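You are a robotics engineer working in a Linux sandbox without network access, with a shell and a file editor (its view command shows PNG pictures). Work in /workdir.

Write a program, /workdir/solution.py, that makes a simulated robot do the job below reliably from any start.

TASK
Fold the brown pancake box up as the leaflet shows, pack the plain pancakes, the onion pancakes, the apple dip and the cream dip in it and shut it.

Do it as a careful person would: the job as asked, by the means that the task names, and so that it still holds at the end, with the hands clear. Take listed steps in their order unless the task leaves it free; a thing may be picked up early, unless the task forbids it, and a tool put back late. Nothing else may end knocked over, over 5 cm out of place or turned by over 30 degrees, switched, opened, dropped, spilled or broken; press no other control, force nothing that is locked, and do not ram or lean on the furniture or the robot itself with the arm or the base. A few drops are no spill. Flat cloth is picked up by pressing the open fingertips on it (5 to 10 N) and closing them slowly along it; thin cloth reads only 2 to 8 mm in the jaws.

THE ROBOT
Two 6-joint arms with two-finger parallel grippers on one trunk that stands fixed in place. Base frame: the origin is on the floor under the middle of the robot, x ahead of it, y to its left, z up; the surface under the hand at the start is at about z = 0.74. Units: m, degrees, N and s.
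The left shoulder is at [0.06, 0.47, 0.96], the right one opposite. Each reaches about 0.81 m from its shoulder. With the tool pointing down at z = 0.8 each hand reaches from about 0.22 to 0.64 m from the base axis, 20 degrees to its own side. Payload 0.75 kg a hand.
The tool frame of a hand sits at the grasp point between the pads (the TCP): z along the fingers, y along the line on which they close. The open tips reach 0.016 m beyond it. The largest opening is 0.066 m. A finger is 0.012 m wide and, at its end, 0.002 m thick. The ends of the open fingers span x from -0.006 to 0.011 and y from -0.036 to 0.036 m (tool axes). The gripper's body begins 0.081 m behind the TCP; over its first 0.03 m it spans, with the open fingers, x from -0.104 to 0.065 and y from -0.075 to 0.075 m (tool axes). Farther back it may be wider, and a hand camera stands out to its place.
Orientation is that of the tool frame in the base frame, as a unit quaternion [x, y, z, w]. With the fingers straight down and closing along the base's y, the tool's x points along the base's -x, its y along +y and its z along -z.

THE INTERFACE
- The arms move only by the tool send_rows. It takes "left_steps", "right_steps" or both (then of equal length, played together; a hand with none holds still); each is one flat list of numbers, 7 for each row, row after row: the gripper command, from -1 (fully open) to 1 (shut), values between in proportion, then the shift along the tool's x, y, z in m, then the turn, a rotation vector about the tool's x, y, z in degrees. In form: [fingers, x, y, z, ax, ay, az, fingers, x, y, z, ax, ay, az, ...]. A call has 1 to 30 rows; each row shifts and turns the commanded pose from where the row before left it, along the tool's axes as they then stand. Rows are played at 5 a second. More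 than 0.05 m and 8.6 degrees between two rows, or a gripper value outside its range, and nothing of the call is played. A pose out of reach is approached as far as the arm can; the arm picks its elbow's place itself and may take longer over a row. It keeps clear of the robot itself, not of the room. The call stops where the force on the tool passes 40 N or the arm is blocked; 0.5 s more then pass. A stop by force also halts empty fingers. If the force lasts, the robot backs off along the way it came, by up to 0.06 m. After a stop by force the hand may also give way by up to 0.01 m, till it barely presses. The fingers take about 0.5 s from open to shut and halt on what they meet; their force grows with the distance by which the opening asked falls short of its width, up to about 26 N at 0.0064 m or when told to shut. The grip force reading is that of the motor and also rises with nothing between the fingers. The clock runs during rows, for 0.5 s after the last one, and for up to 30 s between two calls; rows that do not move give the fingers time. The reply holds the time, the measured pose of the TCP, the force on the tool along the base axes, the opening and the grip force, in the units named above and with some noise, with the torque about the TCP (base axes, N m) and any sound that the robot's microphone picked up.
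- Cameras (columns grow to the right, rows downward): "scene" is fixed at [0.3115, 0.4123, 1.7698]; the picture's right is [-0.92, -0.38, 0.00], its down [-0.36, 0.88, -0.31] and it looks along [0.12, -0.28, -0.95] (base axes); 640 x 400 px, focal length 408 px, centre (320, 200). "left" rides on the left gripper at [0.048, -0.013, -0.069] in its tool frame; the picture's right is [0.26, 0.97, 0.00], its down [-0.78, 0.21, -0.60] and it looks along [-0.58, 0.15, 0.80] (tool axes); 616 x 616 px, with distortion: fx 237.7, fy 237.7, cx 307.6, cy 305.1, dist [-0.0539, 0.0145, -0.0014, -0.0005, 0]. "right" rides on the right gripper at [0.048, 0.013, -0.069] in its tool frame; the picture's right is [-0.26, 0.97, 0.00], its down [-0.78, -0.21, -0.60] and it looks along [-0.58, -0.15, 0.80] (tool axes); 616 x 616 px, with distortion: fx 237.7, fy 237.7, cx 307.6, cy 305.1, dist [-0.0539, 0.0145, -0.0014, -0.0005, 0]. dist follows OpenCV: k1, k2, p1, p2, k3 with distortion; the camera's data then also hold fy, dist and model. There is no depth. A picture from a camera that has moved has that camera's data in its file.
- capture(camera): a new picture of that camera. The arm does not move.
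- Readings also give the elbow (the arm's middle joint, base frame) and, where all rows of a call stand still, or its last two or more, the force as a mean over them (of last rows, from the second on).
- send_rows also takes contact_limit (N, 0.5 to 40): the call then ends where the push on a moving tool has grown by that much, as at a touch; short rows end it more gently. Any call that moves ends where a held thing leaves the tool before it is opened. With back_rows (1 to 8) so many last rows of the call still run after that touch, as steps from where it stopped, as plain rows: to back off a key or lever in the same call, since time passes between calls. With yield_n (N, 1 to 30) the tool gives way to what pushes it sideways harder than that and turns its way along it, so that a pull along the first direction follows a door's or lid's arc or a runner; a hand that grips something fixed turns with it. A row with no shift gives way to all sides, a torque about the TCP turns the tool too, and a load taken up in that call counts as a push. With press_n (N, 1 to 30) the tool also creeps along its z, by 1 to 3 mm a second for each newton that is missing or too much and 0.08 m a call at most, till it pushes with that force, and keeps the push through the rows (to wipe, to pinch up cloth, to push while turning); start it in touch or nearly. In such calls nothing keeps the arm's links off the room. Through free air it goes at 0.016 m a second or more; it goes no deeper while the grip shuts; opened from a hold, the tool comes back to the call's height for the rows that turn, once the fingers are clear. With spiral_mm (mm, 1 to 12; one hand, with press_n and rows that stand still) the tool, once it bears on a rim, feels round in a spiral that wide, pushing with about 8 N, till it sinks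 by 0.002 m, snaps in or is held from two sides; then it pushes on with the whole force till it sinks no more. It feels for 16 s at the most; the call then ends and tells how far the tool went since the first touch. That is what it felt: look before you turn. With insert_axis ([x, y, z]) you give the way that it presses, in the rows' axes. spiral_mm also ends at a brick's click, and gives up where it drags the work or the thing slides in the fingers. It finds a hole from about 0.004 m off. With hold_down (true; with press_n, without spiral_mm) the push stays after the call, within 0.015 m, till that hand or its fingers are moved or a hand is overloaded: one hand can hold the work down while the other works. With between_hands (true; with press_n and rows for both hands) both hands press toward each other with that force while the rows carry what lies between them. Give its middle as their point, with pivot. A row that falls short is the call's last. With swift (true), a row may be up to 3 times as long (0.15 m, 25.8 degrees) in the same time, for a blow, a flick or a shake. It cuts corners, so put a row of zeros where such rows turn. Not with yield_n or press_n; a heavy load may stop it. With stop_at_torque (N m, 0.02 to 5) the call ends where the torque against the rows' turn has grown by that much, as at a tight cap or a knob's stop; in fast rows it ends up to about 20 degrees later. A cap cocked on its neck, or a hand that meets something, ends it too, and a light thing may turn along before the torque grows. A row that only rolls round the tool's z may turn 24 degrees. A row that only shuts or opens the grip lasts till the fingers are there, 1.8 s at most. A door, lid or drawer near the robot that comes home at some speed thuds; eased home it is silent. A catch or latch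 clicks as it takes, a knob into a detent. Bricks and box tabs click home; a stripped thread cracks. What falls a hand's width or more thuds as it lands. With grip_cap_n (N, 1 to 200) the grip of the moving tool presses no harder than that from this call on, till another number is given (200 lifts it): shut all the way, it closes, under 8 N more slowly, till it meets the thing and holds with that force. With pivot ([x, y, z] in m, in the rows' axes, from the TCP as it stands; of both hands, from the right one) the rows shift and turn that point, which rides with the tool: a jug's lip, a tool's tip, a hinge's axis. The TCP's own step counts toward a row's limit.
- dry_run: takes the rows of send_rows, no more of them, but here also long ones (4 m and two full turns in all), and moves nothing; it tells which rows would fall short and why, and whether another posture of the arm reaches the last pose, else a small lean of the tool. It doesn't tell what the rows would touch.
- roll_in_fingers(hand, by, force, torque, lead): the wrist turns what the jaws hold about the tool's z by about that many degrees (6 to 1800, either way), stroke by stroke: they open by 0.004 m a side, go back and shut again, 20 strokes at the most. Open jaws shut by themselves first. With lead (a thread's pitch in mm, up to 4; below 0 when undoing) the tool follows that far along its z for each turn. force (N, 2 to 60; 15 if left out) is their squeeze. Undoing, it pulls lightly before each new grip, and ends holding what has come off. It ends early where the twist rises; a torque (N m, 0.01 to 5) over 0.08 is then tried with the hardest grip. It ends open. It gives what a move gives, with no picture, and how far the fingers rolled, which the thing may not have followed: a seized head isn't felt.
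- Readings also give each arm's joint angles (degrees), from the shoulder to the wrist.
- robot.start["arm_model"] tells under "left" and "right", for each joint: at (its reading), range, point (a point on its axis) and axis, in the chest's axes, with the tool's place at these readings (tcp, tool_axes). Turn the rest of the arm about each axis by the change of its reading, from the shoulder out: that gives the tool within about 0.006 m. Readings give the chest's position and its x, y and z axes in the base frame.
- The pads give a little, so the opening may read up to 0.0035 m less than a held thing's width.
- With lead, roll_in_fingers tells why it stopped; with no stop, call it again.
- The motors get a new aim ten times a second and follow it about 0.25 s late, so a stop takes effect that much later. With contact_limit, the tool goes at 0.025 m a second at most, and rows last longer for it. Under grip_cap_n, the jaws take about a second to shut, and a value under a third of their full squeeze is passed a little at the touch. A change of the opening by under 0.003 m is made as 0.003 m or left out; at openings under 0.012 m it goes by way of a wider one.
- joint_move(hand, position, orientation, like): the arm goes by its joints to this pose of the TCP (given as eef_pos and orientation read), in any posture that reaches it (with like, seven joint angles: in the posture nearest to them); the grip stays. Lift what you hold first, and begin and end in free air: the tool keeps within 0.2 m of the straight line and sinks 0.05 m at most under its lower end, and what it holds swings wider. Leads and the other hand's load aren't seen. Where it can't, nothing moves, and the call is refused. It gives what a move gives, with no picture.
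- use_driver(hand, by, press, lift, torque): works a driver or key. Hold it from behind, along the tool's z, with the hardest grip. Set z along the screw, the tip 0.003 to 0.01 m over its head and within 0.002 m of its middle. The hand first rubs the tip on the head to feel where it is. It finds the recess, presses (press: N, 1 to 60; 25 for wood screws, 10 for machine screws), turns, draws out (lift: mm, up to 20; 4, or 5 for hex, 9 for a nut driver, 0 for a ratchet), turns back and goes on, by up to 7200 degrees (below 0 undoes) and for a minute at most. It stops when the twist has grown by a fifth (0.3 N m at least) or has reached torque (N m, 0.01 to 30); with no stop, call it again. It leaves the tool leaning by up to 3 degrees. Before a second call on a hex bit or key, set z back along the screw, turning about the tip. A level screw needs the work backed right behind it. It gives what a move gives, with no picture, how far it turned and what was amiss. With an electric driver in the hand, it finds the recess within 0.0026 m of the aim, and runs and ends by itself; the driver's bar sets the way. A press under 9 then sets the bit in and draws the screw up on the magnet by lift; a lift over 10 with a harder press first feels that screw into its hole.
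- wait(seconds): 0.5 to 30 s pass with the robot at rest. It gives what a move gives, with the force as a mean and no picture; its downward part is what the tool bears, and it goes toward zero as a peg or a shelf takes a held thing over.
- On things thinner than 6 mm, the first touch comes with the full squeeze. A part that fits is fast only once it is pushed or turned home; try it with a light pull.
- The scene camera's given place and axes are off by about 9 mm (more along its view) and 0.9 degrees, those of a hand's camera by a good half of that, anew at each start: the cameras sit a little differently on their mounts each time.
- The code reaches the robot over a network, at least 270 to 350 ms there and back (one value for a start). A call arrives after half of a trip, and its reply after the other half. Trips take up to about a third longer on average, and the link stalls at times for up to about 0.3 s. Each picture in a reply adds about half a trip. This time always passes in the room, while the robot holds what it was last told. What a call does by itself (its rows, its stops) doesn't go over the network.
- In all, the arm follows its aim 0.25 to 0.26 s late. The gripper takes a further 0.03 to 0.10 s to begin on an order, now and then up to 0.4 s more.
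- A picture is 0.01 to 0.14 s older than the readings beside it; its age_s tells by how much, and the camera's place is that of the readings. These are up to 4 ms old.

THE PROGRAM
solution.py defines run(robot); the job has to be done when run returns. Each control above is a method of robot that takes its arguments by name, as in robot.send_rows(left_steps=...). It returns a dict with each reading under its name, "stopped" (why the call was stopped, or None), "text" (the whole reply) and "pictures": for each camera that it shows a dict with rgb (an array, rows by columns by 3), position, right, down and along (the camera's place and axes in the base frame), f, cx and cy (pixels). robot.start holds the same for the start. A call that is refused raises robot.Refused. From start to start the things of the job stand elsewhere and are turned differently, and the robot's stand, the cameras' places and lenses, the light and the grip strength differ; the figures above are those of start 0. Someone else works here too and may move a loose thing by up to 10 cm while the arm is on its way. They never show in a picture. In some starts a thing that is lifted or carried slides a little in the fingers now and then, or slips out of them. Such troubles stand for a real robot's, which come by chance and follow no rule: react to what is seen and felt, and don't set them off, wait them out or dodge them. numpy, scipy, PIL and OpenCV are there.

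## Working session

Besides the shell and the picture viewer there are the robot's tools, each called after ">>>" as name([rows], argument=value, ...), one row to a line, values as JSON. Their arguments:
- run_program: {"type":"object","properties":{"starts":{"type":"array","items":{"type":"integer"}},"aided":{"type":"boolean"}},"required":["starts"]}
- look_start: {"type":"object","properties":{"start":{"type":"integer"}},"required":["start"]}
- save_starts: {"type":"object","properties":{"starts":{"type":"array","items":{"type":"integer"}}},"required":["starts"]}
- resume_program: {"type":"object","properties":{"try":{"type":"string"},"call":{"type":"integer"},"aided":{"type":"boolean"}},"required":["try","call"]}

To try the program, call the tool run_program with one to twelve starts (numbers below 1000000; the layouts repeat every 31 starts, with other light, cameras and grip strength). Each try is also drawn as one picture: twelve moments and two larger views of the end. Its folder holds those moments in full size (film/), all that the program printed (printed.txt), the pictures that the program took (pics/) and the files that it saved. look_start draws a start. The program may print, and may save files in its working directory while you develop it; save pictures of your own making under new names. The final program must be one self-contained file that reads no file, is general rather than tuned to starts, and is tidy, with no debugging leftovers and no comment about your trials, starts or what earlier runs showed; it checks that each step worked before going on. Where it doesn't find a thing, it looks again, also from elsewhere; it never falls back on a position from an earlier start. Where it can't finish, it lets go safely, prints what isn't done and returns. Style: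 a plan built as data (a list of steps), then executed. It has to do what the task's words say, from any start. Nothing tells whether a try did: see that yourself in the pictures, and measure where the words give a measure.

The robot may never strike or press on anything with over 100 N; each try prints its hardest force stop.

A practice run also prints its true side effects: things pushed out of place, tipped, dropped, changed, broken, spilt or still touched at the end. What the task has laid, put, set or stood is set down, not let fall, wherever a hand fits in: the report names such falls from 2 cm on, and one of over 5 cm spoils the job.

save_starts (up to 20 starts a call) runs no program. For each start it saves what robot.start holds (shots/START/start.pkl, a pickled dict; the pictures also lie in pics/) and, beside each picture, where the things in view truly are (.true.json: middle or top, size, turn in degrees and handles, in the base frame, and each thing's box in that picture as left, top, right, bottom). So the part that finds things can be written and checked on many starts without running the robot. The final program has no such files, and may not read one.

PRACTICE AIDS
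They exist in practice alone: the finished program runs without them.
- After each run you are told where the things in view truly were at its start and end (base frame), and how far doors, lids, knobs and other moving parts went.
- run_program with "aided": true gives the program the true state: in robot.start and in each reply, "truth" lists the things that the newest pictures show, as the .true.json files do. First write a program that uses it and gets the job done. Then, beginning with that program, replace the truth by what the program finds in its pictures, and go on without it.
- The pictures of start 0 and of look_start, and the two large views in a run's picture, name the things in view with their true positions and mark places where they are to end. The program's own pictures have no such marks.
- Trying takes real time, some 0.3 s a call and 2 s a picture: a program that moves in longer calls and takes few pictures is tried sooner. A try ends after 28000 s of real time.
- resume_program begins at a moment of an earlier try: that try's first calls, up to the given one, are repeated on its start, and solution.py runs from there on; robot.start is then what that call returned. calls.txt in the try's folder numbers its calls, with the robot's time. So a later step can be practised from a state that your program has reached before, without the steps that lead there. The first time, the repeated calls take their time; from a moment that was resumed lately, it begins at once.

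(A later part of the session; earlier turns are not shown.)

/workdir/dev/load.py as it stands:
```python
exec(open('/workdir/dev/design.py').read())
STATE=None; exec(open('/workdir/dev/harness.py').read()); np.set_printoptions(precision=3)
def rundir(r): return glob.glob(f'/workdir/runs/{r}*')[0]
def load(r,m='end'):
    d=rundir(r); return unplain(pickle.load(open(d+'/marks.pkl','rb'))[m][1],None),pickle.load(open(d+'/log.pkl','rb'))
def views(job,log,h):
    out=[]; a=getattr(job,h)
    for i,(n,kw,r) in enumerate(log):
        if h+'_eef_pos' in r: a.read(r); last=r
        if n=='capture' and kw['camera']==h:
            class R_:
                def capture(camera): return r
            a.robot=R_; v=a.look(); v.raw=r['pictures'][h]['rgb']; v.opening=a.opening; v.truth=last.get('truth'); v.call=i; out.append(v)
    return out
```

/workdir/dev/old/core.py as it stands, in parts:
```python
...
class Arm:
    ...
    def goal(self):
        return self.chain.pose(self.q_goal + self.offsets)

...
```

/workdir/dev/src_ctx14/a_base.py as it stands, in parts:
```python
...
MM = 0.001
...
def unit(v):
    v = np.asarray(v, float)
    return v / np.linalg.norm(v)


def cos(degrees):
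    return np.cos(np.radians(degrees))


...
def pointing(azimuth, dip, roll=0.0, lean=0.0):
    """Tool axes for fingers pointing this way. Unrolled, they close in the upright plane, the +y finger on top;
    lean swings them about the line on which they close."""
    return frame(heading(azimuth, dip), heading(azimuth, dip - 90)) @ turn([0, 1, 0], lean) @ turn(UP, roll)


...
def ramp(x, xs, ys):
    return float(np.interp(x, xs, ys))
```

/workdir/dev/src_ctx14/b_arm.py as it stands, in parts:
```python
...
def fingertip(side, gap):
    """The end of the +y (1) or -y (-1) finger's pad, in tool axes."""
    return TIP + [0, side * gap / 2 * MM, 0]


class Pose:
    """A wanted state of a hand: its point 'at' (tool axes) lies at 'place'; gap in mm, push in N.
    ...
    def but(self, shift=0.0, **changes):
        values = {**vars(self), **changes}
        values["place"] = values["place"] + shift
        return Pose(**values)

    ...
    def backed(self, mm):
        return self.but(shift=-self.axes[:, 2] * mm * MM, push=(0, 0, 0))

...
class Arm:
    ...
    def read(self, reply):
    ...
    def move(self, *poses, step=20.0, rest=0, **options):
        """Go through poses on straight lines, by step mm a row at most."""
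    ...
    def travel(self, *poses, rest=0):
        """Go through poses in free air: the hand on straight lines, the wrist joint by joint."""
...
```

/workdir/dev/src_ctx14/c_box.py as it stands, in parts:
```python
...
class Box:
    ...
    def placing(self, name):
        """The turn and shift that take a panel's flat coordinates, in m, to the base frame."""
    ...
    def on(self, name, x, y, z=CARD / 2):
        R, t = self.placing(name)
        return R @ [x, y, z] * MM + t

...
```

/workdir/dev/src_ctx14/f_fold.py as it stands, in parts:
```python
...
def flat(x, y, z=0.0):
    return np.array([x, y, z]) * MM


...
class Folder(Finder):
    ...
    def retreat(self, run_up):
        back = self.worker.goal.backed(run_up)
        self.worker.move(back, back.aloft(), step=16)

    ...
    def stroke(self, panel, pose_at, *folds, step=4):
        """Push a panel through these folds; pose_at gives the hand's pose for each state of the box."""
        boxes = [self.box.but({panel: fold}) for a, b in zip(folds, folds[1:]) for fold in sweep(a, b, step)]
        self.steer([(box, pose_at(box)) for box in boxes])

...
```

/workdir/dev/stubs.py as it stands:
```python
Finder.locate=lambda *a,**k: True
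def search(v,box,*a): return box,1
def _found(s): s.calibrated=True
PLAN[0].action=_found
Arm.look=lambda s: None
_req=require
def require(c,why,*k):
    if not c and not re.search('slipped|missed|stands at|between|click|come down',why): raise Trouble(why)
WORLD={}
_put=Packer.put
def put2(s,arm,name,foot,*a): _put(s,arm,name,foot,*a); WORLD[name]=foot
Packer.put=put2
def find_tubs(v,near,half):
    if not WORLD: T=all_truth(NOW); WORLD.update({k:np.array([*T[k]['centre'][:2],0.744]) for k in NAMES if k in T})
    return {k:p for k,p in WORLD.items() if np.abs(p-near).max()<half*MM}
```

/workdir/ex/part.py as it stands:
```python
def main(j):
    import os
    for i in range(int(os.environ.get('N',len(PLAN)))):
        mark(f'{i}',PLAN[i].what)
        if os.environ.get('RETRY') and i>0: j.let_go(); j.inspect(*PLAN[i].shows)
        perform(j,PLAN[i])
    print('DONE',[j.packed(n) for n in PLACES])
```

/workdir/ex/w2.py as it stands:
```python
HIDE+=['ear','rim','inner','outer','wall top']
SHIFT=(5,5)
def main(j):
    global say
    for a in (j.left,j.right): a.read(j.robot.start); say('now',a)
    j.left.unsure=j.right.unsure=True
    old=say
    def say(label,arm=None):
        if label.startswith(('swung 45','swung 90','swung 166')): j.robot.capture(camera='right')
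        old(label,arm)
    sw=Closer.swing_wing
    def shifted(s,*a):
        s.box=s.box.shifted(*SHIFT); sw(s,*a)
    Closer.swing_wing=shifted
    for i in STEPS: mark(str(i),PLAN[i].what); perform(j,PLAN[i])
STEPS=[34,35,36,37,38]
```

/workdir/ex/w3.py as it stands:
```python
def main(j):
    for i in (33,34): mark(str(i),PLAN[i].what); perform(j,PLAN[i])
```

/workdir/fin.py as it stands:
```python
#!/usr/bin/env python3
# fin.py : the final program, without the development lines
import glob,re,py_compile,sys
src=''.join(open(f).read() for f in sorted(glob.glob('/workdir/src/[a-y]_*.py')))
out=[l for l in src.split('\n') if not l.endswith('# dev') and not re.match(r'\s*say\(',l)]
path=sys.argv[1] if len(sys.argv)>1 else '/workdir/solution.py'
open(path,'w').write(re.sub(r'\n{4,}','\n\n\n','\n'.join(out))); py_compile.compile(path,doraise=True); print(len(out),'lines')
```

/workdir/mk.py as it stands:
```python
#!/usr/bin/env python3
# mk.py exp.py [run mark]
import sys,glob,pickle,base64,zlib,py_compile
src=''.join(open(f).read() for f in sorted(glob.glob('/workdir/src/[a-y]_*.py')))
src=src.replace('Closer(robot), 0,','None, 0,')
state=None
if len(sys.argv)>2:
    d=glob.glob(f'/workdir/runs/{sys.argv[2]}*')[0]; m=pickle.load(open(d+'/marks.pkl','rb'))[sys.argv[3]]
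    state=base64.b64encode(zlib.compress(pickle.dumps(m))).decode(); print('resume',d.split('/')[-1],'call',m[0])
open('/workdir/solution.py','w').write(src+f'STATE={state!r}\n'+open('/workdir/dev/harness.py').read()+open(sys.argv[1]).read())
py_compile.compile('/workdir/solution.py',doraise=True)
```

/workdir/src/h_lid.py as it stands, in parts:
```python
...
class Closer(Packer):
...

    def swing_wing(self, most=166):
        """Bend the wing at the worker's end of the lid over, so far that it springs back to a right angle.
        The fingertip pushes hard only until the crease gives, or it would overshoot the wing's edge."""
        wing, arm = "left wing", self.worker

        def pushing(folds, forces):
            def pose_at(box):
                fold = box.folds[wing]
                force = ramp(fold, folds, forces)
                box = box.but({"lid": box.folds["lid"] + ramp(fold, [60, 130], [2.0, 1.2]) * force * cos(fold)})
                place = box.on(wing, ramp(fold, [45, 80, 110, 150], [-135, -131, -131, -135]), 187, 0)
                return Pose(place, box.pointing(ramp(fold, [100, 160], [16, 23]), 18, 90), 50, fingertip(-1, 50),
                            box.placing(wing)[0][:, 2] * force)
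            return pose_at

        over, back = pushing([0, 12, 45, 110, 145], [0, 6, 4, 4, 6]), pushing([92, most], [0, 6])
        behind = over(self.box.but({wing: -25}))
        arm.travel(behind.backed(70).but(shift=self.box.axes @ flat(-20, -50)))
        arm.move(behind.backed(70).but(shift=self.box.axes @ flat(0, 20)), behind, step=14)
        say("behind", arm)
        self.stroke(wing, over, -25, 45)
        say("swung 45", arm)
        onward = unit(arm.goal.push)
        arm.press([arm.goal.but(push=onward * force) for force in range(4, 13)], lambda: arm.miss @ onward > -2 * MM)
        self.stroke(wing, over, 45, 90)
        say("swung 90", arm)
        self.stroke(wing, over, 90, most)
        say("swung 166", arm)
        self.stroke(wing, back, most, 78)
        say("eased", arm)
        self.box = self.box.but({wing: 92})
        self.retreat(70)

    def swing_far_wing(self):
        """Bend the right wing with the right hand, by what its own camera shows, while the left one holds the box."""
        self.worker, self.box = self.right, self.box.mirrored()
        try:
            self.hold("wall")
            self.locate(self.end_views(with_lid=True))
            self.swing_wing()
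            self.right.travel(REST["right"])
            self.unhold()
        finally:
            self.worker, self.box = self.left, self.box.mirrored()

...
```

>>> resume_program(try="090_start54", call=599, aided=true)

```text
start 54: the program ran to its end; ended at 1594 s after 33 calls; force stops 0; side effects: none; picture: runs/096_start54/film.png
truly, at the start (base frame, m): brown pancake box middle [0.402, 0.147, 0.741], turned -58.0 degrees; plain pancakes middle [0.458, -0.313, 0.757], turned 128.0 degrees; brown pancake box inside top [0.406, 0.149, 0.743], turned -58.0 degrees; onion pancakes middle [0.484, -0.19, 0.757], turned 128.0 degrees; apple dip middle [0.408, -0.249, 0.757], turned 128.0 degrees; cream dip middle [0.534, -0.254, 0.757], turned 128.0 degrees; brown pancake box front wall middle [0.317, 0.094, 0.741], turned to 0.0 degrees (shut 90.0, open 0.0); brown pancake box right front ear middle [0.387, -0.017, 0.741], turned to -0.0 degrees (shut 90.0, open 0.0); brown pancake box left front ear middle [0.249, 0.206, 0.741], turned to -0.0 degrees (shut 90.0, open 0.0); brown pancake box right outer wall middle [0.473, 0.032, 0.741], turned to 0.0 degrees (shut 90.0, open 0.0); brown pancake box left outer wall middle [0.331, 0.261, 0.741], turned to 0.0 degrees (shut 90.0, open 0.0); brown pancake box right wall top middle [0.492, 0.002, 0.741], turned to 0.0 degrees (shut 90.0, open 0.0); brown pancake box back wall middle [0.488, 0.199, 0.741], turned to -0.0 degrees (shut 90.0, open 0.0); brown pancake box left wall top middle [0.313, 0.291, 0.741], turned to 0.0 degrees (shut 90.0, open 0.0); brown pancake box right inner wall middle [0.51, -0.027, 0.741], turned to 0.0 degrees (shut 90.0, open 0.0); small red tray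 middle [0.471, -0.251, 0.746], turned 128.0 degrees
truly, at the end (base frame, m): brown pancake box middle [0.43, 0.209, 0.742], turned -87.0 degrees; plain pancakes middle [0.464, 0.245, 0.756], turned 66.0 degrees; brown pancake box inside top [0.434, 0.209, 0.743], turned -87.0 degrees; onion pancakes middle [0.469, 0.175, 0.756], turned 87.0 degrees; apple dip middle [0.402, 0.241, 0.757], turned 81.0 degrees; cream dip middle [0.408, 0.17, 0.757], turned 89.0 degrees; small red tray middle [0.471, -0.251, 0.746], turned 128.0 degrees; brown pancake box left lid wing middle [0.47, 0.304, 0.874], turned to 88.2 degrees (shut 90.0, open 0.0); brown pancake box left wall top middle [0.426, 0.309, 0.804], turned to 94.8 degrees (shut 90.0, open 0.0); brown pancake box left outer wall middle [0.426, 0.313, 0.773], turned to 89.6 degrees (shut 90.0, open 0.0); brown pancake box left inner wall middle [0.426, 0.306, 0.773], turned to 85.2 degrees (shut 90.0, open 0.0); brown pancake box tuck flap middle [0.472, 0.211, 0.951], turned to 64.6 degrees (shut 90.0, open 0.0); brown pancake box right lid wing middle [0.497, 0.097, 0.874], turned to 14.9 degrees (shut 90.0, open 0.0); brown pancake box lid middle [0.498, 0.212, 0.872], turned to -0.5 degrees (shut 90.0, open 0.0); brown pancake box front wall middle [0.361, 0.206, 0.773], turned to 89.5 degrees (shut 90.0, open 0.0); brown pancake box right wall top middle [0.435, 0.109, 0.804], turned to 93.4 degrees (shut 90.0, open 0.0)
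truly, parts that move: brown pancake box front wall turns from 90 (shut) to 0 (open) degrees: 0 at the start, 0 to 89.5 on the way, 89.5 at the end; brown pancake box right front ear turns from 90 (shut) to 0 (open) degrees: -0 at the start, -0 to 89.7 on the way, 89.6 at the end; brown pancake box left front ear turns from 90 (shut) to 0 (open) degrees: -0 at the start, -0 to 89.6 on the way, 89.6 at the end; brown pancake box right outer wall turns from 90 (shut) to 0 (open) degrees: 0 at the start, 0 to 90 on the way, 89.6 at the end; brown pancake box left outer wall turns from 90 (shut) to 0 (open) degrees: 0 at the start, 0 to 90 on the way, 89.6 at the end; brown pancake box right wall top turns from 90 (shut) to 0 (open) degrees: 0 at the start, 0 to 94.7 on the way, 93.4 at the end; brown pancake box back wall turns from 90 (shut) to 0 (open) degrees: -0 at the start, -0 to 90.8 on the way, 90.7 at the end; brown pancake box left wall top turns from 90 (shut) to 0 (open) degrees: 0 at the start, 0 to 94.9 on the way, 94.8 at the end
#599 now l(-365,-104,223) e(0.6,0.2,2.9) F(-0,1,4) op65.8 | d(-8,8,1) bw=89 fw=90 tf=65
#599 now r(84,-15,61) e(-1.0,0.8,-2.1) F(1,0,27) op59.6 | d(-8,8,1) bw=89 fw=90 tf=65
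== 34 bend the lid's right wing #599 t=1516 d(-8,8,1) bw=89 fw=90 tf=65
#607 hold l(86,-17,61) e(-0.1,-1.1,-1.8) F(-1,3,23) op59.8 | d(-8,8,1) bw=89 fw=90 llw=88 tf=65
  fit [2.2 2.9 0.2] 362 agree 0.99
#613 behind r(-130,88,118) e(0.7,-2.0,-1.0) F(-11,-16,6) op49.5 | d(-0,1,1) bw~89 fw~89 llw=88
#615 swung 45 r(-128,41,114) e(-4.0,4.5,-3.3) F(9,17,-10) op50.2 | d(-0,1,1) bw~91 fw~89 llw=88 rlw=25
#616 press r(-127,40,114) e(-3.5,3.8,-3.0) F(10,16,-10) op50.2 | d(-0,1,1) bw~91 fw~89 llw=88 rlw=26
#617 press r(-125,37,114) e(-1.5,0.6,-3.7) F(5,13,-9) op50.2 | d(-0,1,1) bw~91 fw~89 llw=88 rlw=33
#619 swung 90 r(-109,49,120) e(-15.4,16.8,-0.2) F(-16,-9,5) op50.2 | d(-1,1,1) bw~91 fw~89 llw=88 rlw=29
#621 swung 166 r(-76,94,122) e(-24.6,28.2,1.6) F(-13,-12,9) op49.5 | d(-1,1,1) bw~89 fw~89 llw=88 l=-4 rlw=10 tf=65
#622 eased r(-107,42,124) e(-4.7,8.4,3.1) F(13,16,-7) op49.9 | d(1,-5,-1) bw~91 fw~89 llw=88 rlw=16
  fit [ 5.8 -2.4 -0.3] 308 agree 0.90 right wing 92 lid 2
scan right wing 15
  fit [0.  0.2 0. ] 339 agree 0.98 right wing 14 lid 2
#632 looked l(-364,-110,222) e(-1.4,1.3,2.0) F(0,0,4) op65.8 | d(-7,9,1) bw~91 fw~89 llw=88 rlw=15 tf=65
TROUBLE the right wing stands at 14 degrees
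== end  #632 t=1594 d(-7,9,1) bw~91 fw~89 llw=88 rlw=15 tf=65
```

```bash
cd /workdir && python3 - <<'EOF'
import re
s=open('src/h_lid.py').read()
a=s.index('    def swing_wing('); b=s.index('    def swing_far_wing(')
new='''    def swing_wing(self, most=166):
        """Bend the wing at the worker's end of the lid over, so far that it springs back to a right angle.
        The push follows the fingertip's lag: too much takes it off the wing's edge, too little into the crease."""
        wing, arm, force = "left wing", self.worker, 5

        def pushing(folds, forces):
            def pose_at(box):
                fold = box.folds[wing]
                push = ramp(fold, folds, forces)
                box = box.but({"lid": box.folds["lid"] + ramp(fold, [60, 130], [2.0, 1.2]) * push * cos(fold)})
                return Pose(box.on(wing, -134, 187, 0), box.pointing(ramp(fold, [100, 160], [16, 23]), 18, 90), 50,
                            fingertip(-1, 50), box.placing(wing)[0][:, 2] * push)
            return pose_at

        behind = pushing([0], [0])(self.box.but({wing: -25}))
        arm.travel(behind.backed(70).but(shift=self.box.axes @ flat(-20, -50)))
        arm.move(behind.backed(70).but(shift=self.box.axes @ flat(0, 20)), behind, step=14)
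        say("behind", arm)
        self.stroke(wing, pushing([0, 12], [0, force]), -25, 20)
        for fold in range(20, 104, 12):
            say(f"swung {fold} F={force:.1f}", arm)
            force = np.clip(force - 0.25 * arm.miss @ unit(arm.goal.push) / MM, 2, 10)
            self.stroke(wing, pushing([0], [force]), fold, fold + 12)
        say(f"swung 104 F={force:.1f}", arm)
        self.stroke(wing, pushing([104, 145], [force, 6]), 104, most)
        say("swung 166", arm)
        self.stroke(wing, pushing([92, most], [0, 6]), most, 78)
        say("eased", arm)
        self.box = self.box.but({wing: 92})
        self.retreat(70)

'''
open('src/h_lid.py','w').write(s[:a]+new+s[b:])
EOF
sed -i "s/('swung 45','swung 90','swung 166')/('swung 166',)/" ex/w2.py; grep -n "def ramp" -A3 src/a_base.py;  grep -n "def sweep" -A4 src/a_base.py; python3 dev/mock.py ex/w3.py 090_start54 33 2>&1 | tail; ./mk.py ex/w2.py 090_start54 34
```

```text
93:def ramp(x, xs, ys):
94-    return float(np.interp(x, xs, ys))
95-
96-
88:def sweep(first, last, step):
89-    """Values from first to last, both included, no more than step apart."""
90-    return np.linspace(first, last, int(np.ceil(abs(last - first) / step)) + 1)
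91-
92-
== 33 bend the lid's left wing calls 0 t 0
  ! 33 l swing_wing:49/stroke:152 lid:0(finger@16/17) left wing:0(finger@16/17)
  ! 33 l swing_wing:51/stroke:152 lid:0(finger@0/23) left wing:0(finger@0/23)
== 34 bend the lid's right wing calls 17 t 45
  ! 34 r swing_wing:49/stroke:152 lid:0(finger@16/17) left wing:0(finger@16/17) LIMIT 6 [ 50.  63.  50. 103.  22.  74.]
  ! 34 r swing_wing:51/stroke:152 lid:0(finger@0/23) left wing:0(finger@0/23) LIMIT 6 [ 50.  63.  50. 103.  22.  74.]
== end  calls 45 t 119
resume 090_start54 call 599
```

>>> resume_program(try="090_start54", call=599, aided=true)

```text
start 54: the program ran to its end; ended at 1733 s after 83 calls; force stops 0; side effects: none; picture: runs/097_start54/film.png
truly, at the start (base frame, m): brown pancake box middle [0.402, 0.147, 0.741], turned -58.0 degrees; plain pancakes middle [0.458, -0.313, 0.757], turned 128.0 degrees; brown pancake box inside top [0.406, 0.149, 0.743], turned -58.0 degrees; onion pancakes middle [0.484, -0.19, 0.757], turned 128.0 degrees; apple dip middle [0.408, -0.249, 0.757], turned 128.0 degrees; cream dip middle [0.534, -0.254, 0.757], turned 128.0 degrees; brown pancake box front wall middle [0.317, 0.094, 0.741], turned to 0.0 degrees (shut 90.0, open 0.0); brown pancake box right front ear middle [0.387, -0.017, 0.741], turned to -0.0 degrees (shut 90.0, open 0.0); brown pancake box left front ear middle [0.249, 0.206, 0.741], turned to -0.0 degrees (shut 90.0, open 0.0); brown pancake box right outer wall middle [0.473, 0.032, 0.741], turned to 0.0 degrees (shut 90.0, open 0.0); brown pancake box left outer wall middle [0.331, 0.261, 0.741], turned to 0.0 degrees (shut 90.0, open 0.0); brown pancake box right wall top middle [0.492, 0.002, 0.741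], turned to 0.0 degrees (shut 90.0, open 0.0); brown pancake box back wall middle [0.488, 0.199, 0.741], turned to -0.0 degrees (shut 90.0, open 0.0); brown pancake box left wall top middle [0.313, 0.291, 0.741], turned to 0.0 degrees (shut 90.0, open 0.0); brown pancake box right inner wall middle [0.51, -0.027, 0.741], turned to 0.0 degrees (shut 90.0, open 0.0); small red tray middle [0.471, -0.251, 0.746], turned 128.0 degrees
truly, at the end (base frame, m): brown pancake box middle [0.434, 0.212, 0.741], turned -86.0 degrees; small red tray middle [0.471, -0.251, 0.746], turned 128.0 degrees; brown pancake box left wall top middle [0.426, 0.311, 0.804], turned to 93.7 degrees (shut 90.0, open 0.0); brown pancake box left outer wall middle [0.426, 0.315, 0.773], turned to 89.6 degrees (shut 90.0, open 0.0); brown pancake box left lid wing middle [0.426, 0.304, 0.778], turned to 89.0 degrees (shut 90.0, open 0.0); brown pancake box left inner wall middle [0.426, 0.308, 0.773], turned to 85.6 degrees (shut 90.0, open 0.0); brown pancake box lid middle [0.434, 0.212, 0.802], turned to 90.8 degrees (shut 90.0, open 0.0); brown pancake box front wall middle [0.365, 0.206, 0.773], turned to 89.2 degrees (shut 90.0, open 0.0); brown pancake box right wall top middle [0.442, 0.112, 0.804], turned to 93.8 degrees (shut 90.0, open 0.0); brown pancake box right outer wall middle [0.442, 0.108, 0.773], turned to 89.6 degrees (shut 90.0, open 0.0); brown pancake box right inner wall middle [0.442, 0.115, 0.773], turned to 85.6 degrees (shut 90.0, open 0.0); brown pancake box right lid wing middle [0.44, 0.122, 0.779], turned to 94.8 degrees (shut 90.0, open 0.0); brown pancake box back wall middle [0.502, 0.217, 0.773], turned to 91.2 degrees (shut 90.0, open 0.0)
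truly, parts that move: brown pancake box front wall turns from 90 (shut) to 0 (open) degrees: 0 at the start, 0 to 89.6 on the way, 89.2 at the end; brown pancake box right front ear turns from 90 (shut) to 0 (open) degrees: -0 at the start, -0 to 89.7 on the way, 89.6 at the end; brown pancake box left front ear turns from 90 (shut) to 0 (open) degrees: -0 at the start, -0 to 89.6 on the way, 89.6 at the end; brown pancake box right outer wall turns from 90 (shut) to 0 (open) degrees: 0 at the start, 0 to 90 on the way, 89.6 at the end; brown pancake box left outer wall turns from 90 (shut) to 0 (open) degrees: 0 at the start, 0 to 89.8 on the way, 89.6 at the end; brown pancake box right wall top turns from 90 (shut) to 0 (open) degrees: 0 at the start, 0 to 94.9 on the way, 93.8 at the end; brown pancake box back wall turns from 90 (shut) to 0 (open) degrees: -0 at the start, -0 to 91.2 on the way, 91.2 at the end; brown pancake box left wall top turns from 90 (shut) to 0 (open) degrees: 0 at the start, 0 to 94.9 on the way, 93.7 at the end
,8,1) bw~89 fw=90 llw=88 rlw=95 tf=65
#640 broken l(-19,31,167) e(1.4,-1.2,-1.5) F(9,16,-1) op0.0 | d(-8,8,1) bw~91 fw=90 llw=88 l=20 rlw=95 tf=65
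#641 lowered l(-19,-13,138) e(0.5,-0.1,-0.6) F(8,11,1) op0.0 | d(-8,8,1) bw~91 fw~89 llw=88 l=47 rlw=95 tf=65
#642 far l(-20,-31,109) e(0.5,0.2,-0.3) F(1,2,7) op0.0 | d(-8,8,1) bw~91 fw=90 llw=88 l=65 rlw=95 tf=65
#643 eased l(-21,15,159) e(-0.7,0.1,-1.0) F(-7,-11,-2) op0.0 | d(-8,8,1) bw~91 fw=90 llw=88 l=34 rlw=95 tf=65
  fit [-0.2  0.7  0.1] 315 agree 0.93 lid 36
#649 looked l(-199,-19,120) e(-0.2,0.8,-0.2) F(-1,2,5) op66.0 | d(-8,8,1) bw~91 fw=90 llw=88 l=34 rlw=95
== 36 tuck the lid in #649 t=1644 d(-8,8,1) bw~91 fw=90 llw=88 l=34 rlw=95
#653 astride l(-19,-4,131) e(0.6,-0.5,-1.3) F(7,9,0) op56.3 | d(-8,8,1) bw~91 fw~89 llw=88 l=48 rlw=95 tf=80
#654 astride l(-20,-10,125) e(0.3,-2.1,-2.0) F(7,6,-0) op48.2 | d(-8,8,1) bw~91 fw=90 llw=88 l=53 rlw=95 tf=97
#655 astride l(-20,-15,120) e(0.4,-3.8,-2.8) F(7,4,-1) op39.2 | d(-8,8,1) bw~90 fw=90 llw=88 l=57 rlw=95 tf=114
#656 astride l(-19,-22,108) e(0.7,-3.3,-3.3) F(-1,-3,6) op36.7 | d(-8,8,0) bw~90 fw=90 llw=88 l=65 rlw=95 tf=118
#657 astride l(-19,-26,99) e(0.8,-2.7,-1.6) F(-7,-6,5) op37.4 | d(-7,9,0) bw~91 fw=90 llw=88 l=70 rlw=95 tf=114
#658 astride l(-19,-29,89) e(1.0,-2.2,-1.5) F(-5,-6,5) op38.9 | d(-7,9,0) bw~91 fw=90 llw=89 l=76 rlw=95 tf=102
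#659 freed l(-23,-27,81) e(-2.6,1.0,-2.5) F(-6,-5,2) op66.0 | d(-7,9,0) bw~91 fw=90 llw=89 l=79 rlw=95 tf=98
#662 alone l(-22,-28,81) e(-2.5,0.7,-2.9) F(-4,-4,3) op65.8 | d(-6,9,0) fw=90 llw=89 l=80 rlw=95 tf=98
#663 down l(-22,-31,66) e(-2.4,-0.8,-2.6) F(1,2,6) op65.8 | d(-7,8,1) fw=89 llw=89 l=89 rlw=95 tf=91
#664 off l(-20,-35,117) e(-0.4,-0.6,-1.2) F(0,1,-7) op65.8 | d(-8,8,0) fw=89 llw=89 l=89 rlw=95 tf=90
  fit [1.  0.2 0.3] 385 agree 0.98 lid 89
#669 looked l(-231,-21,69) e(-0.7,-0.9,-0.8) F(2,-7,5) op65.8 | d(-7,7,-0) bw=91 fw=89 llw=89 l=89 tf=90
== 37 press the lid home #669 t=1694 d(-7,7,-0) bw=91 fw=89 llw=89 l=89 tf=90
#673 press l(-10,-46,62) e(-0.5,-0.6,-4.2) F(0,-1,5) op0.0 | d(-7,7,-0) fw=89 llw=89 l=91 rlw=95 tf=89
#674 press l(-11,-46,61) e(-0.8,-0.7,-4.6) F(2,3,13) op0.0 | d(-7,7,-0) fw=89 llw=89 l=91 rlw=95 tf=89
  fit [ 0.1  0.  -0. ] 348 agree 0.99 lid 89
#680 looked l(-230,-21,70) e(-0.2,-0.9,0.4) F(3,-6,6) op66.0 | d(-7,7,-0) bw=91 fw=89 llw=89 l=91 tf=89
== 38 take the hands away #680 t=1726 d(-7,7,-0) bw=91 fw=89 llw=89 l=91 tf=89
== end  #682 t=1733 d(-7,7,-0) bw~91 fw=89 llw=89 l=91 tf=89
```

```bash
cd /workdir && grep -E "swung|behind|eased r" runs/097_start54/printed.txt | cut -c1-150; sed -i 's/^SHIFT=.*/SHIFT=(-6,-6)/; s/^STEPS=.*/STEPS=[34]/' ex/w2.py; ./mk.py ex/w2.py 090_start54 34
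```

```text
#613 behind r(-128,89,118) e(1.1,-1.5,-0.8) F(-12,-14,5) op49.5 | d(-0,1,1) bw~89 fw~89 llw=88
#614 swung 20 F=5.0 r(-129,47,115) e(2.6,-2.3,-2.2) F(10,18,-10) op50.2 | d(-0,1,1) bw~91 fw~89 llw=88 rlw=14
#615 swung 32 F=4.2 r(-128,43,115) e(-0.0,-0.2,-2.8) F(8,16,-10) op50.2 | d(-0,1,1) bw~91 fw~89 llw=88 rlw=19
#616 swung 44 F=4.1 r(-128,43,115) e(-4.9,5.6,-2.7) F(9,17,-10) op50.2 | d(-0,1,1) bw~91 fw~89 llw=88 rlw=20
#617 swung 56 F=5.9 r(-115,28,114) e(1.6,-3.5,-2.4) F(-9,-3,-3) op50.2 | d(-0,1,1) bw~91 fw~89 llw=88 rlw=57
#618 swung 68 F=5.0 r(-108,27,117) e(1.4,-2.8,-1.6) F(-15,-10,5) op49.9 | d(-2,-0,0) tilt1 bw~91 fw~90 llw=88 rlw=71
#619 swung 80 F=4.5 r(-101,27,119) e(0.5,-2.3,-0.4) F(-14,-10,5) op49.7 | d(-2,-0,0) tilt1 bw~91 fw~89 llw=88 rlw=86
#620 swung 92 F=4.2 r(-87,22,121) e(5.6,-7.9,-0.1) F(-14,-11,5) op49.5 | d(-2,-0,0) bw~91 fw~89 llw=88 rlw=108
#621 swung 104 F=2.9 r(-82,28,121) e(1.9,-3.6,-0.9) F(-11,-10,5) op49.5 | d(-2,-0,0) bw~89 fw~89 llw=88 rlw=117
#623 swung 166 r(-59,74,120) e(-6.3,7.6,-0.6) F(-12,-15,8) op49.3 | d(-2,-0,1) bw~85 fw~89 llw=88 l=-11 rlw=172
#624 eased r(-102,31,120) e(0.6,0.6,-0.5) F(14,14,-10) op49.5 | d(-2,-0,1) bw~89 fw~89 llw=88 rlw=95
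#639 behind l(-20,94,174) e(-0.4,1.5,2.1) F(0,1,5) op0.0 | d(-8,8,1) bw~89 fw=90 llw=88 rlw=95 tf=65
resume 090_start54 call 599
```

>>> resume_program(try="090_start54", call=599, aided=true)

```text
start 54: the program ran to its end; ended at 1597 s after 35 calls; force stops 0; side effects: none; picture: runs/098_start54/film.png
truly, at the start (base frame, m): brown pancake box middle [0.402, 0.147, 0.741], turned -58.0 degrees; plain pancakes middle [0.458, -0.313, 0.757], turned 128.0 degrees; brown pancake box inside top [0.406, 0.149, 0.743], turned -58.0 degrees; onion pancakes middle [0.484, -0.19, 0.757], turned 128.0 degrees; apple dip middle [0.408, -0.249, 0.757], turned 128.0 degrees; cream dip middle [0.534, -0.254, 0.757], turned 128.0 degrees; brown pancake box front wall middle [0.317, 0.094, 0.741], turned to 0.0 degrees (shut 90.0, open 0.0); brown pancake box right front ear middle [0.387, -0.017, 0.741], turned to -0.0 degrees (shut 90.0, open 0.0); brown pancake box left front ear middle [0.249, 0.206, 0.741], turned to -0.0 degrees (shut 90.0, open 0.0); brown pancake box right outer wall middle [0.473, 0.032, 0.741], turned to 0.0 degrees (shut 90.0, open 0.0); brown pancake box left outer wall middle [0.331, 0.261, 0.741], turned to 0.0 degrees (shut 90.0, open 0.0); brown pancake box right wall top middle [0.492, 0.002, 0.741], turned to 0.0 degrees (shut 90.0, open 0.0); brown pancake box back wall middle [0.488, 0.199, 0.741], turned to -0.0 degrees (shut 90.0, open 0.0); brown pancake box left wall top middle [0.313, 0.291, 0.741], turned to 0.0 degrees (shut 90.0, open 0.0); brown pancake box right inner wall middle [0.51, -0.027, 0.741], turned to 0.0 degrees (shut 90.0, open 0.0); small red tray middle [0.471, -0.251, 0.746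], turned 128.0 degrees
truly, at the end (base frame, m): brown pancake box middle [0.435, 0.212, 0.742], turned -85.0 degrees; plain pancakes middle [0.468, 0.249, 0.756], turned 69.0 degrees; brown pancake box inside top [0.439, 0.212, 0.743], turned -85.0 degrees; onion pancakes middle [0.475, 0.179, 0.756], turned 89.0 degrees; apple dip middle [0.405, 0.242, 0.757], turned 83.0 degrees; cream dip middle [0.414, 0.172, 0.757], turned 91.0 degrees; small red tray middle [0.471, -0.251, 0.746], turned 128.0 degrees; brown pancake box left lid wing middle [0.476, 0.308, 0.875], turned to 88.2 degrees (shut 90.0, open 0.0); brown pancake box left wall top middle [0.427, 0.311, 0.804], turned to 94.9 degrees (shut 90.0, open 0.0); brown pancake box left outer wall middle [0.427, 0.315, 0.773], turned to 89.6 degrees (shut 90.0, open 0.0); brown pancake box left inner wall middle [0.427, 0.308, 0.773], turned to 85.3 degrees (shut 90.0, open 0.0); brown pancake box tuck flap middle [0.484, 0.216, 0.952], turned to 65.1 degrees (shut 90.0, open 0.0); brown pancake box lid middle [0.507, 0.217, 0.872], turned to -1.4 degrees (shut 90.0, open 0.0); brown pancake box right lid wing middle [0.491, 0.121, 0.875], turned to 83.2 degrees (shut 90.0, open 0.0); brown pancake box front wall middle [0.366, 0.206, 0.773], turned to 89.5 degrees (shut 90.0, open 0.0); brown pancake box right wall top middle [0.443, 0.112, 0.804], turned to 93.5 degrees (shut 90.0, open 0.0)
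truly, parts that move: brown pancake box front wall turns from 90 (shut) to 0 (open) degrees: 0 at the start, 0 to 89.5 on the way, 89.5 at the end; brown pancake box right front ear turns from 90 (shut) to 0 (open) degrees: -0 at the start, -0 to 89.7 on the way, 89.6 at the end; brown pancake box left front ear turns from 90 (shut) to 0 (open) degrees: -0 at the start, -0 to 89.6 on the way, 89.6 at the end; brown pancake box right outer wall turns from 90 (shut) to 0 (open) degrees: 0 at the start, 0 to 90 on the way, 89.6 at the end; brown pancake box left outer wall turns from 90 (shut) to 0 (open) degrees: 0 at the start, 0 to 89.7 on the way, 89.6 at the end; brown pancake box right wall top turns from 90 (shut) to 0 (open) degrees: 0 at the start, 0 to 94.7 on the way, 93.5 at the end; brown pancake box back wall turns from 90 (shut) to 0 (open) degrees: -0 at the start, -0 to 89.4 on the way, 89.3 at the end; brown pancake box left wall top turns from 90 (shut) to 0 (open) degrees: 0 at the start, 0 to 94.9 on the way, 94.9 at the end
#599 now l(-365,-104,223) e(0.6,0.2,2.9) F(-0,1,4) op65.8 | d(-8,8,1) bw=89 fw=90 tf=65
#599 now r(84,-15,61) e(-1.0,0.8,-2.1) F(1,0,27) op59.6 | d(-8,8,1) bw=89 fw=90 tf=65
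== 34 bend the lid's right wing #599 t=1516 d(-8,8,1) bw=89 fw=90 tf=65
#607 hold l(86,-17,61) e(0.3,-1.5,-2.0) F(-1,5,22) op60.1 | d(-8,8,1) bw=89 fw=90 llw=88 tf=65
  fit [2.1 2.9 0.2] 366 agree 0.99
#613 behind r(-129,88,118) e(0.8,-2.1,-0.8) F(-11,-13,5) op49.5 | d(-11,12,1) bw~89 fw~89 llw=88
#614 swung 20 F=5.0 r(-126,42,115) e(6.1,-7.5,-2.0) F(9,16,-9) op49.9 | d(-11,12,1) bw~91 fw~89 llw=88 rlw=32
#615 swung 32 F=2.7 r(-128,45,118) e(1.0,-0.8,-0.7) F(10,16,-10) op49.9 | d(-11,12,1) bw~91 fw~89 llw=88 rlw=29
#616 swung 44 F=2.4 r(-127,44,118) e(-3.3,3.8,-0.5) F(9,16,-10) op49.9 | d(-11,12,1) bw~91 fw~89 llw=88 rlw=31
#617 swung 56 F=3.6 r(-116,32,118) e(1.2,-1.5,-0.6) F(-3,2,-6) op49.9 | d(-11,12,1) bw~91 fw~89 llw=88 rlw=52
#618 swung 68 F=3.2 r(-109,30,119) e(0.3,-1.2,-0.4) F(-14,-10,5) op49.7 | d(-11,12,1) bw~91 fw~89 llw=88 rlw=63
#619 swung 80 F=3.0 r(-102,30,119) e(-1.3,0.0,-0.7) F(-13,-10,5) op49.7 | d(-12,12,1) bw~91 fw~89 llw=88 rlw=72
#620 swung 92 F=3.3 r(-94,31,121) e(-1.6,1.1,-0.1) F(-13,-9,5) op49.7 | d(-12,12,1) bw~91 fw~89 llw=88 rlw=83
#621 swung 104 F=3.7 r(-85,33,121) e(-1.5,0.9,-0.4) F(-14,-10,5) op49.7 | d(-12,12,1) bw~91 fw~89 llw=88 rlw=96
#623 swung 166 r(-62,77,121) e(-9.6,10.3,0.1) F(-9,-10,6) op49.3 | d(-12,12,1) bw~86 fw~89 l=-9 rlw=154
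#624 eased r(-102,32,121) e(0.3,1.1,-0.1) F(13,14,-9) op49.5 | d(-12,12,1) bw~89 fw~89 llw=88 rlw=83
  fit [ 0.3  1.1 -0.1] 345 agree 0.99 right wing 87 lid -1
#634 looked l(-366,-103,222) e(-0.7,0.6,2.2) F(-0,1,5) op65.8 | d(-8,9,1) bw~89 fw~89 llw=88 rlw=83 tf=65
== end  #634 t=1597 d(-8,9,1) bw~89 fw~89 llw=88 rlw=83 tf=65
```

```bash
cd /workdir
cp -r src dev/src_ctx15; FAST=1 T=1 python3 dev/mock.py ex/part.py 9 | tail -1; ./fin.py; grep -n "say(\|# dev\|truth\|open(" solution.py; awk 'length>120' solution.py | head; python3 -m pyflakes solution.py 2>/dev/null | head; md5sum solution.py; wc -l solution.py; grep -n "def swing_wing" -A42 solution.py
```

```text
DONE [np.True_, np.True_, np.True_, np.True_]
1658 lines
bc07464454d726de736401b03f49ba93  solution.py
1655 solution.py
1416:    def swing_wing(self, most=166):
1417-        """Bend the wing at the worker's end of the lid over, so far that it springs back to a right angle.
1418-        The push follows the fingertip's lag: too much takes it off the wing's edge, too little into the crease."""
1419-        wing, arm, force = "left wing", self.worker, 5
1420-
1421-        def pushing(folds, forces):
1422-            def pose_at(box):
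1423-                fold = box.folds[wing]
1424-                push = ramp(fold, folds, forces)
1425-                box = box.but({"lid": box.folds["lid"] + ramp(fold, [60, 130], [2.0, 1.2]) * push * cos(fold)})
1426-                return Pose(box.on(wing, -134, 187, 0), box.pointing(ramp(fold, [100, 160], [16, 23]), 18, 90), 50,
1427-                            fingertip(-1, 50), box.placing(wing)[0][:, 2] * push)
1428-            return pose_at
1429-
1430-        behind = pushing([0], [0])(self.box.but({wing: -25}))
1431-        arm.travel(behind.backed(70).but(shift=self.box.axes @ flat(-20, -50)))
1432-        arm.move(behind.backed(70).but(shift=self.box.axes @ flat(0, 20)), behind, step=14)
1433-        self.stroke(wing, pushing([0, 12], [0, force]), -25, 20)
1434-        for fold in range(20, 104, 12):
1435-            force = np.clip(force - 0.25 * arm.miss @ unit(arm.goal.push) / MM, 2, 10)
1436-            self.stroke(wing, pushing([0], [force]), fold, fold + 12)
1437-        self.stroke(wing, pushing([104, 145], [force, 6]), 104, most)
1438-        self.stroke(wing, pushing([92, most], [0, 6]), most, 78)
1439-        self.box = self.box.but({wing: 92})
1440-        self.retreat(70)
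1441-
1442-    def swing_far_wing(self):
1443-        """Bend the right wing with the right hand, by what its own camera shows, while the left one holds the box."""
1444-        self.worker, self.box = self.right, self.box.mirrored()
1445-        try:
1446-            self.hold("wall")
1447-            self.locate(self.end_views(with_lid=True))
1448-            self.swing_wing()
1449-            self.right.travel(REST["right"])
1450-            self.unhold()
1451-        finally:
1452-            self.worker, self.box = self.left, self.box.mirrored()
1453-
1454-    def on_lid(self, box, dip, gap, force):
1455-        """The far finger's tip on the lid, with the near one over the end flap."""
1456-        return Pose(box.on("lid", -20, TUCK_CREASE - 35, 0), box.pointing(90, dip), gap, fingertip(1, gap), -UP * force)
1457-
1458-    def astride(self, box):
```

>>> run_program(starts=[116,113])

```text
start 116: the program ran to its end; ended at 1637 s after 641 calls; force stops 0; side effects: none; picture: runs/099_start116/film.png
truly, at the start (base frame, m): brown pancake box middle [0.402, 0.147, 0.741], turned -58.0 degrees; plain pancakes middle [0.458, -0.313, 0.757], turned 128.0 degrees; brown pancake box inside top [0.406, 0.149, 0.743], turned -58.0 degrees; onion pancakes middle [0.484, -0.19, 0.757], turned 128.0 degrees; apple dip middle [0.408, -0.249, 0.757], turned 128.0 degrees; cream dip middle [0.534, -0.254, 0.757], turned 128.0 degrees; small red tray middle [0.471, -0.251, 0.746], turned 128.0 degrees; brown pancake box front wall middle [0.317, 0.094, 0.741], turned to 0.0 degrees (shut 90.0, open 0.0); brown pancake box right inner wall middle [0.51, -0.027, 0.741], turned to 0.0 degrees (shut 90.0, open 0.0); brown pancake box right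 front ear middle [0.387, -0.017, 0.741], turned to -0.0 degrees (shut 90.0, open 0.0); brown pancake box right wall top middle [0.492, 0.002, 0.741], turned to 0.0 degrees (shut 90.0, open 0.0); brown pancake box left front ear middle [0.249, 0.206, 0.741], turned to -0.0 degrees (shut 90.0, open 0.0); brown pancake box right outer wall middle [0.473, 0.032, 0.741], turned to 0.0 degrees (shut 90.0, open 0.0); brown pancake box left outer wall middle [0.331, 0.261, 0.741], turned to 0.0 degrees (shut 90.0, open 0.0); brown pancake box left wall top middle [0.313, 0.291, 0.741], turned to 0.0 degrees (shut 90.0, open 0.0); brown pancake box back wall middle [0.488, 0.199, 0.741], turned to -0.0 degrees (shut 90.0, open 0.0)
truly, at the end (base frame, m): brown pancake box middle [0.435, 0.211, 0.741], turned -86.0 degrees; small red tray middle [0.471, -0.251, 0.746], turned 128.0 degrees; brown pancake box left wall top middle [0.429, 0.311, 0.804], turned to 94.8 degrees (shut 90.0, open 0.0); brown pancake box left outer wall middle [0.429, 0.314, 0.773], turned to 89.6 degrees (shut 90.0, open 0.0); brown pancake box left lid wing middle [0.428, 0.303, 0.778], turned to 89.0 degrees (shut 90.0, open 0.0); brown pancake box left inner wall middle [0.429, 0.307, 0.773], turned to 84.6 degrees (shut 90.0, open 0.0); brown pancake box lid middle [0.435, 0.211, 0.802], turned to 90.8 degrees (shut 90.0, open 0.0); brown pancake box front wall middle [0.366, 0.206, 0.773], turned to 89.2 degrees (shut 90.0, open 0.0); brown pancake box right wall top middle [0.441, 0.111, 0.804], turned to 93.7 degrees (shut 90.0, open 0.0); brown pancake box right outer wall middle [0.442, 0.108, 0.773], turned to 89.6 degrees (shut 90.0, open 0.0); brown pancake box right inner wall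 middle [0.441, 0.115, 0.773], turned to 85.7 degrees (shut 90.0, open 0.0); brown pancake box right lid wing middle [0.44, 0.12, 0.779], turned to 91.8 degrees (shut 90.0, open 0.0)
truly, parts that move: brown pancake box front wall turns from 90 (shut) to 0 (open) degrees: 0 at the start, 0 to 151.9 on the way, 89.2 at the end; brown pancake box right inner wall turns from 90 (shut) to 0 (open) degrees: 0 at the start, 0 to 111.3 on the way, 85.7 at the end; brown pancake box right front ear turns from 90 (shut) to 0 (open) degrees: -0 at the start, -38.8 to 169.2 on the way, 89.6 at the end; brown pancake box right wall top turns from 90 (shut) to 0 (open) degrees: 0 at the start, -0.3 to 96 on the way, 93.7 at the end; brown pancake box left front ear turns from 90 (shut) to 0 (open) degrees: -0 at the start, -38.8 to 156.4 on the way, 89.6 at the end; brown pancake box right outer wall turns from 90 (shut) to 0 (open) degrees: 0 at the start, -3.1 to 90.4 on the way, 89.6 at the end; brown pancake box left outer wall turns from 90 (shut) to 0 (open) degrees: 0 at the start, -1.1 to 90.5 on the way, 89.6 at the end; brown pancake box left wall top turns from 90 (shut) to 0 (open) degrees: 0 at the start, -0.3 to 97.4 on the way, 94.8 at the end
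The box is folded, packed and shut.

start 113: the program ran to its end; ended at 1273 s after 519 calls; force stops 0; side effects: none; picture: runs/099_start113/film.png
truly, at the start (base frame, m): brown pancake box middle [0.308, 0.198, 0.741], turned -59.0 degrees; plain pancakes middle [0.443, -0.146, 0.757], turned -109.0 degrees; brown pancake box inside top [0.311, 0.2, 0.743], turned -59.0 degrees; onion pancakes middle [0.325, -0.191, 0.757], turned -109.0 degrees; apple dip middle [0.416, -0.223, 0.757], turned -109.0 degrees; cream dip middle [0.352, -0.114, 0.757], turned -109.0 degrees; brown pancake box back wall middle [0.394, 0.25, 0.741], turned to -0.0 degrees (shut 90.0, open 0.0); brown pancake box right back ear middle [0.46, 0.136, 0.741], turned to 0.0 degrees (shut 90.0, open 0.0); brown pancake box right outer wall middle [0.377, 0.082, 0.741], turned to 0.0 degrees (shut 90.0, open 0.0); small red tray middle [0.384, -0.168, 0.746], turned -109.0 degrees; brown pancake box right wall top middle [0.395, 0.052, 0.741], turned to 0.0 degrees (shut 90.0, open 0.0); brown pancake box right inner wall middle [0.412, 0.023, 0.741], turned to 0.0 degrees (shut 90.0, open 0.0); brown pancake box right front ear middle [0.289, 0.035, 0.741], turned to -0.0 degrees (shut 90.0, open 0.0); brown pancake box front wall middle [0.222, 0.147, 0.741], turned to 0.0 degrees (shut 90.0, open 0.0); brown pancake box right lid wing middle [0.54, 0.202, 0.741], turned to 0.0 degrees (shut 90.0, open 0.0); brown pancake box lid middle [0.479, 0.3, 0.741], turned to 0.0 degrees (shut 90.0, open 0.0)
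truly, at the end (base frame, m): brown pancake box middle [0.424, 0.205, 0.741], turned -86.0 degrees; plain pancakes middle [0.285, 0.121, 0.753], turned -80.0 degrees; brown pancake box inside top [0.428, 0.206, 0.743], turned -86.0 degrees; onion pancakes middle [0.325, -0.191, 0.757], turned -109.0 degrees; apple dip middle [0.416, -0.223, 0.757], turned -109.0 degrees; cream dip middle [0.352, -0.114, 0.757], turned -109.0 degrees; small red tray middle [0.384, -0.168, 0.746], turned -109.0 degrees; brown pancake box left lid wing middle [0.484, 0.326, 0.874], turned to 1.3 degrees (shut 90.0, open 0.0); brown pancake box left wall top middle [0.417, 0.305, 0.804], turned to 93.5 degrees (shut 90.0, open 0.0); brown pancake box left outer wall middle [0.416, 0.309, 0.773], turned to 89.6 degrees (shut 90.0, open 0.0); brown pancake box left inner wall middle [0.417, 0.302, 0.773], turned to 85.8 degrees (shut 90.0, open 0.0); brown pancake box tuck flap middle [0.493, 0.21, 0.967], turned to -0.0 degrees (shut 90.0, open 0.0); brown pancake box right lid wing middle [0.501, 0.095, 0.874], turned to 0.1 degrees (shut 90.0, open 0.0); brown pancake box lid middle [0.493, 0.21, 0.872], turned to 0.6 degrees (shut 90.0, open 0.0); brown pancake box front wall middle [0.354, 0.201, 0.773], turned to 89.5 degrees (shut 90.0, open 0.0); brown pancake box right wall top middle [0.431, 0.105, 0.805], turned to 89.4 degrees (shut 90.0, open 0.0)
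truly, parts that move: brown pancake box back wall turns from 90 (shut) to 0 (open) degrees: -0 at the start, -0 to 153.6 on the way, 89.5 at the end; brown pancake box right back ear turns from 90 (shut) to 0 (open) degrees: 0 at the start, -23.6 to 154.3 on the way, 89.6 at the end; brown pancake box right outer wall turns from 90 (shut) to 0 (open) degrees: 0 at the start, -3.6 to 90.4 on the way, 89.6 at the end; brown pancake box right wall top turns from 90 (shut) to 0 (open) degrees: 0 at the start, -0.3 to 91.3 on the way, 89.4 at the end; brown pancake box right inner wall turns from 90 (shut) to 0 (open) degrees: 0 at the start, 0 to 108.5 on the way, 90 at the end; brown pancake box right front ear turns from 90 (shut) to 0 (open) degrees: -0 at the start, -36.7 to 169.8 on the way, 89.6 at the end; brown pancake box front wall turns from 90 (shut) to 0 (open) degrees: 0 at the start, 0 to 151.2 on the way, 89.5 at the end; brown pancake box right lid wing turns from 90 (shut) to 0 (open) degrees: 0 at the start, 0 to 0.1 on the way, 0.1 at the end
Could not pack the plain pancakes: the plain pancakes is no longer there.
Could not pack the plain pancakes: the plain pancakes is no longer there.
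Could not pack the plain pancakes: the plain pancakes is no longer there.
Could not pack the plain pancakes: the plain pancakes is no longer there.
Stopped, since 4 tries to pack the plain pancakes have failed. Not done: pack the plain pancakes; pack the onion pancakes; pack the apple dip; pack the cream dip; see that all four tubs are in the box; bend the lid's end flap; bend the lid's left wing; bend the lid's right wing; lower the lid; tuck the lid in; press the lid home; take the hands away.
```

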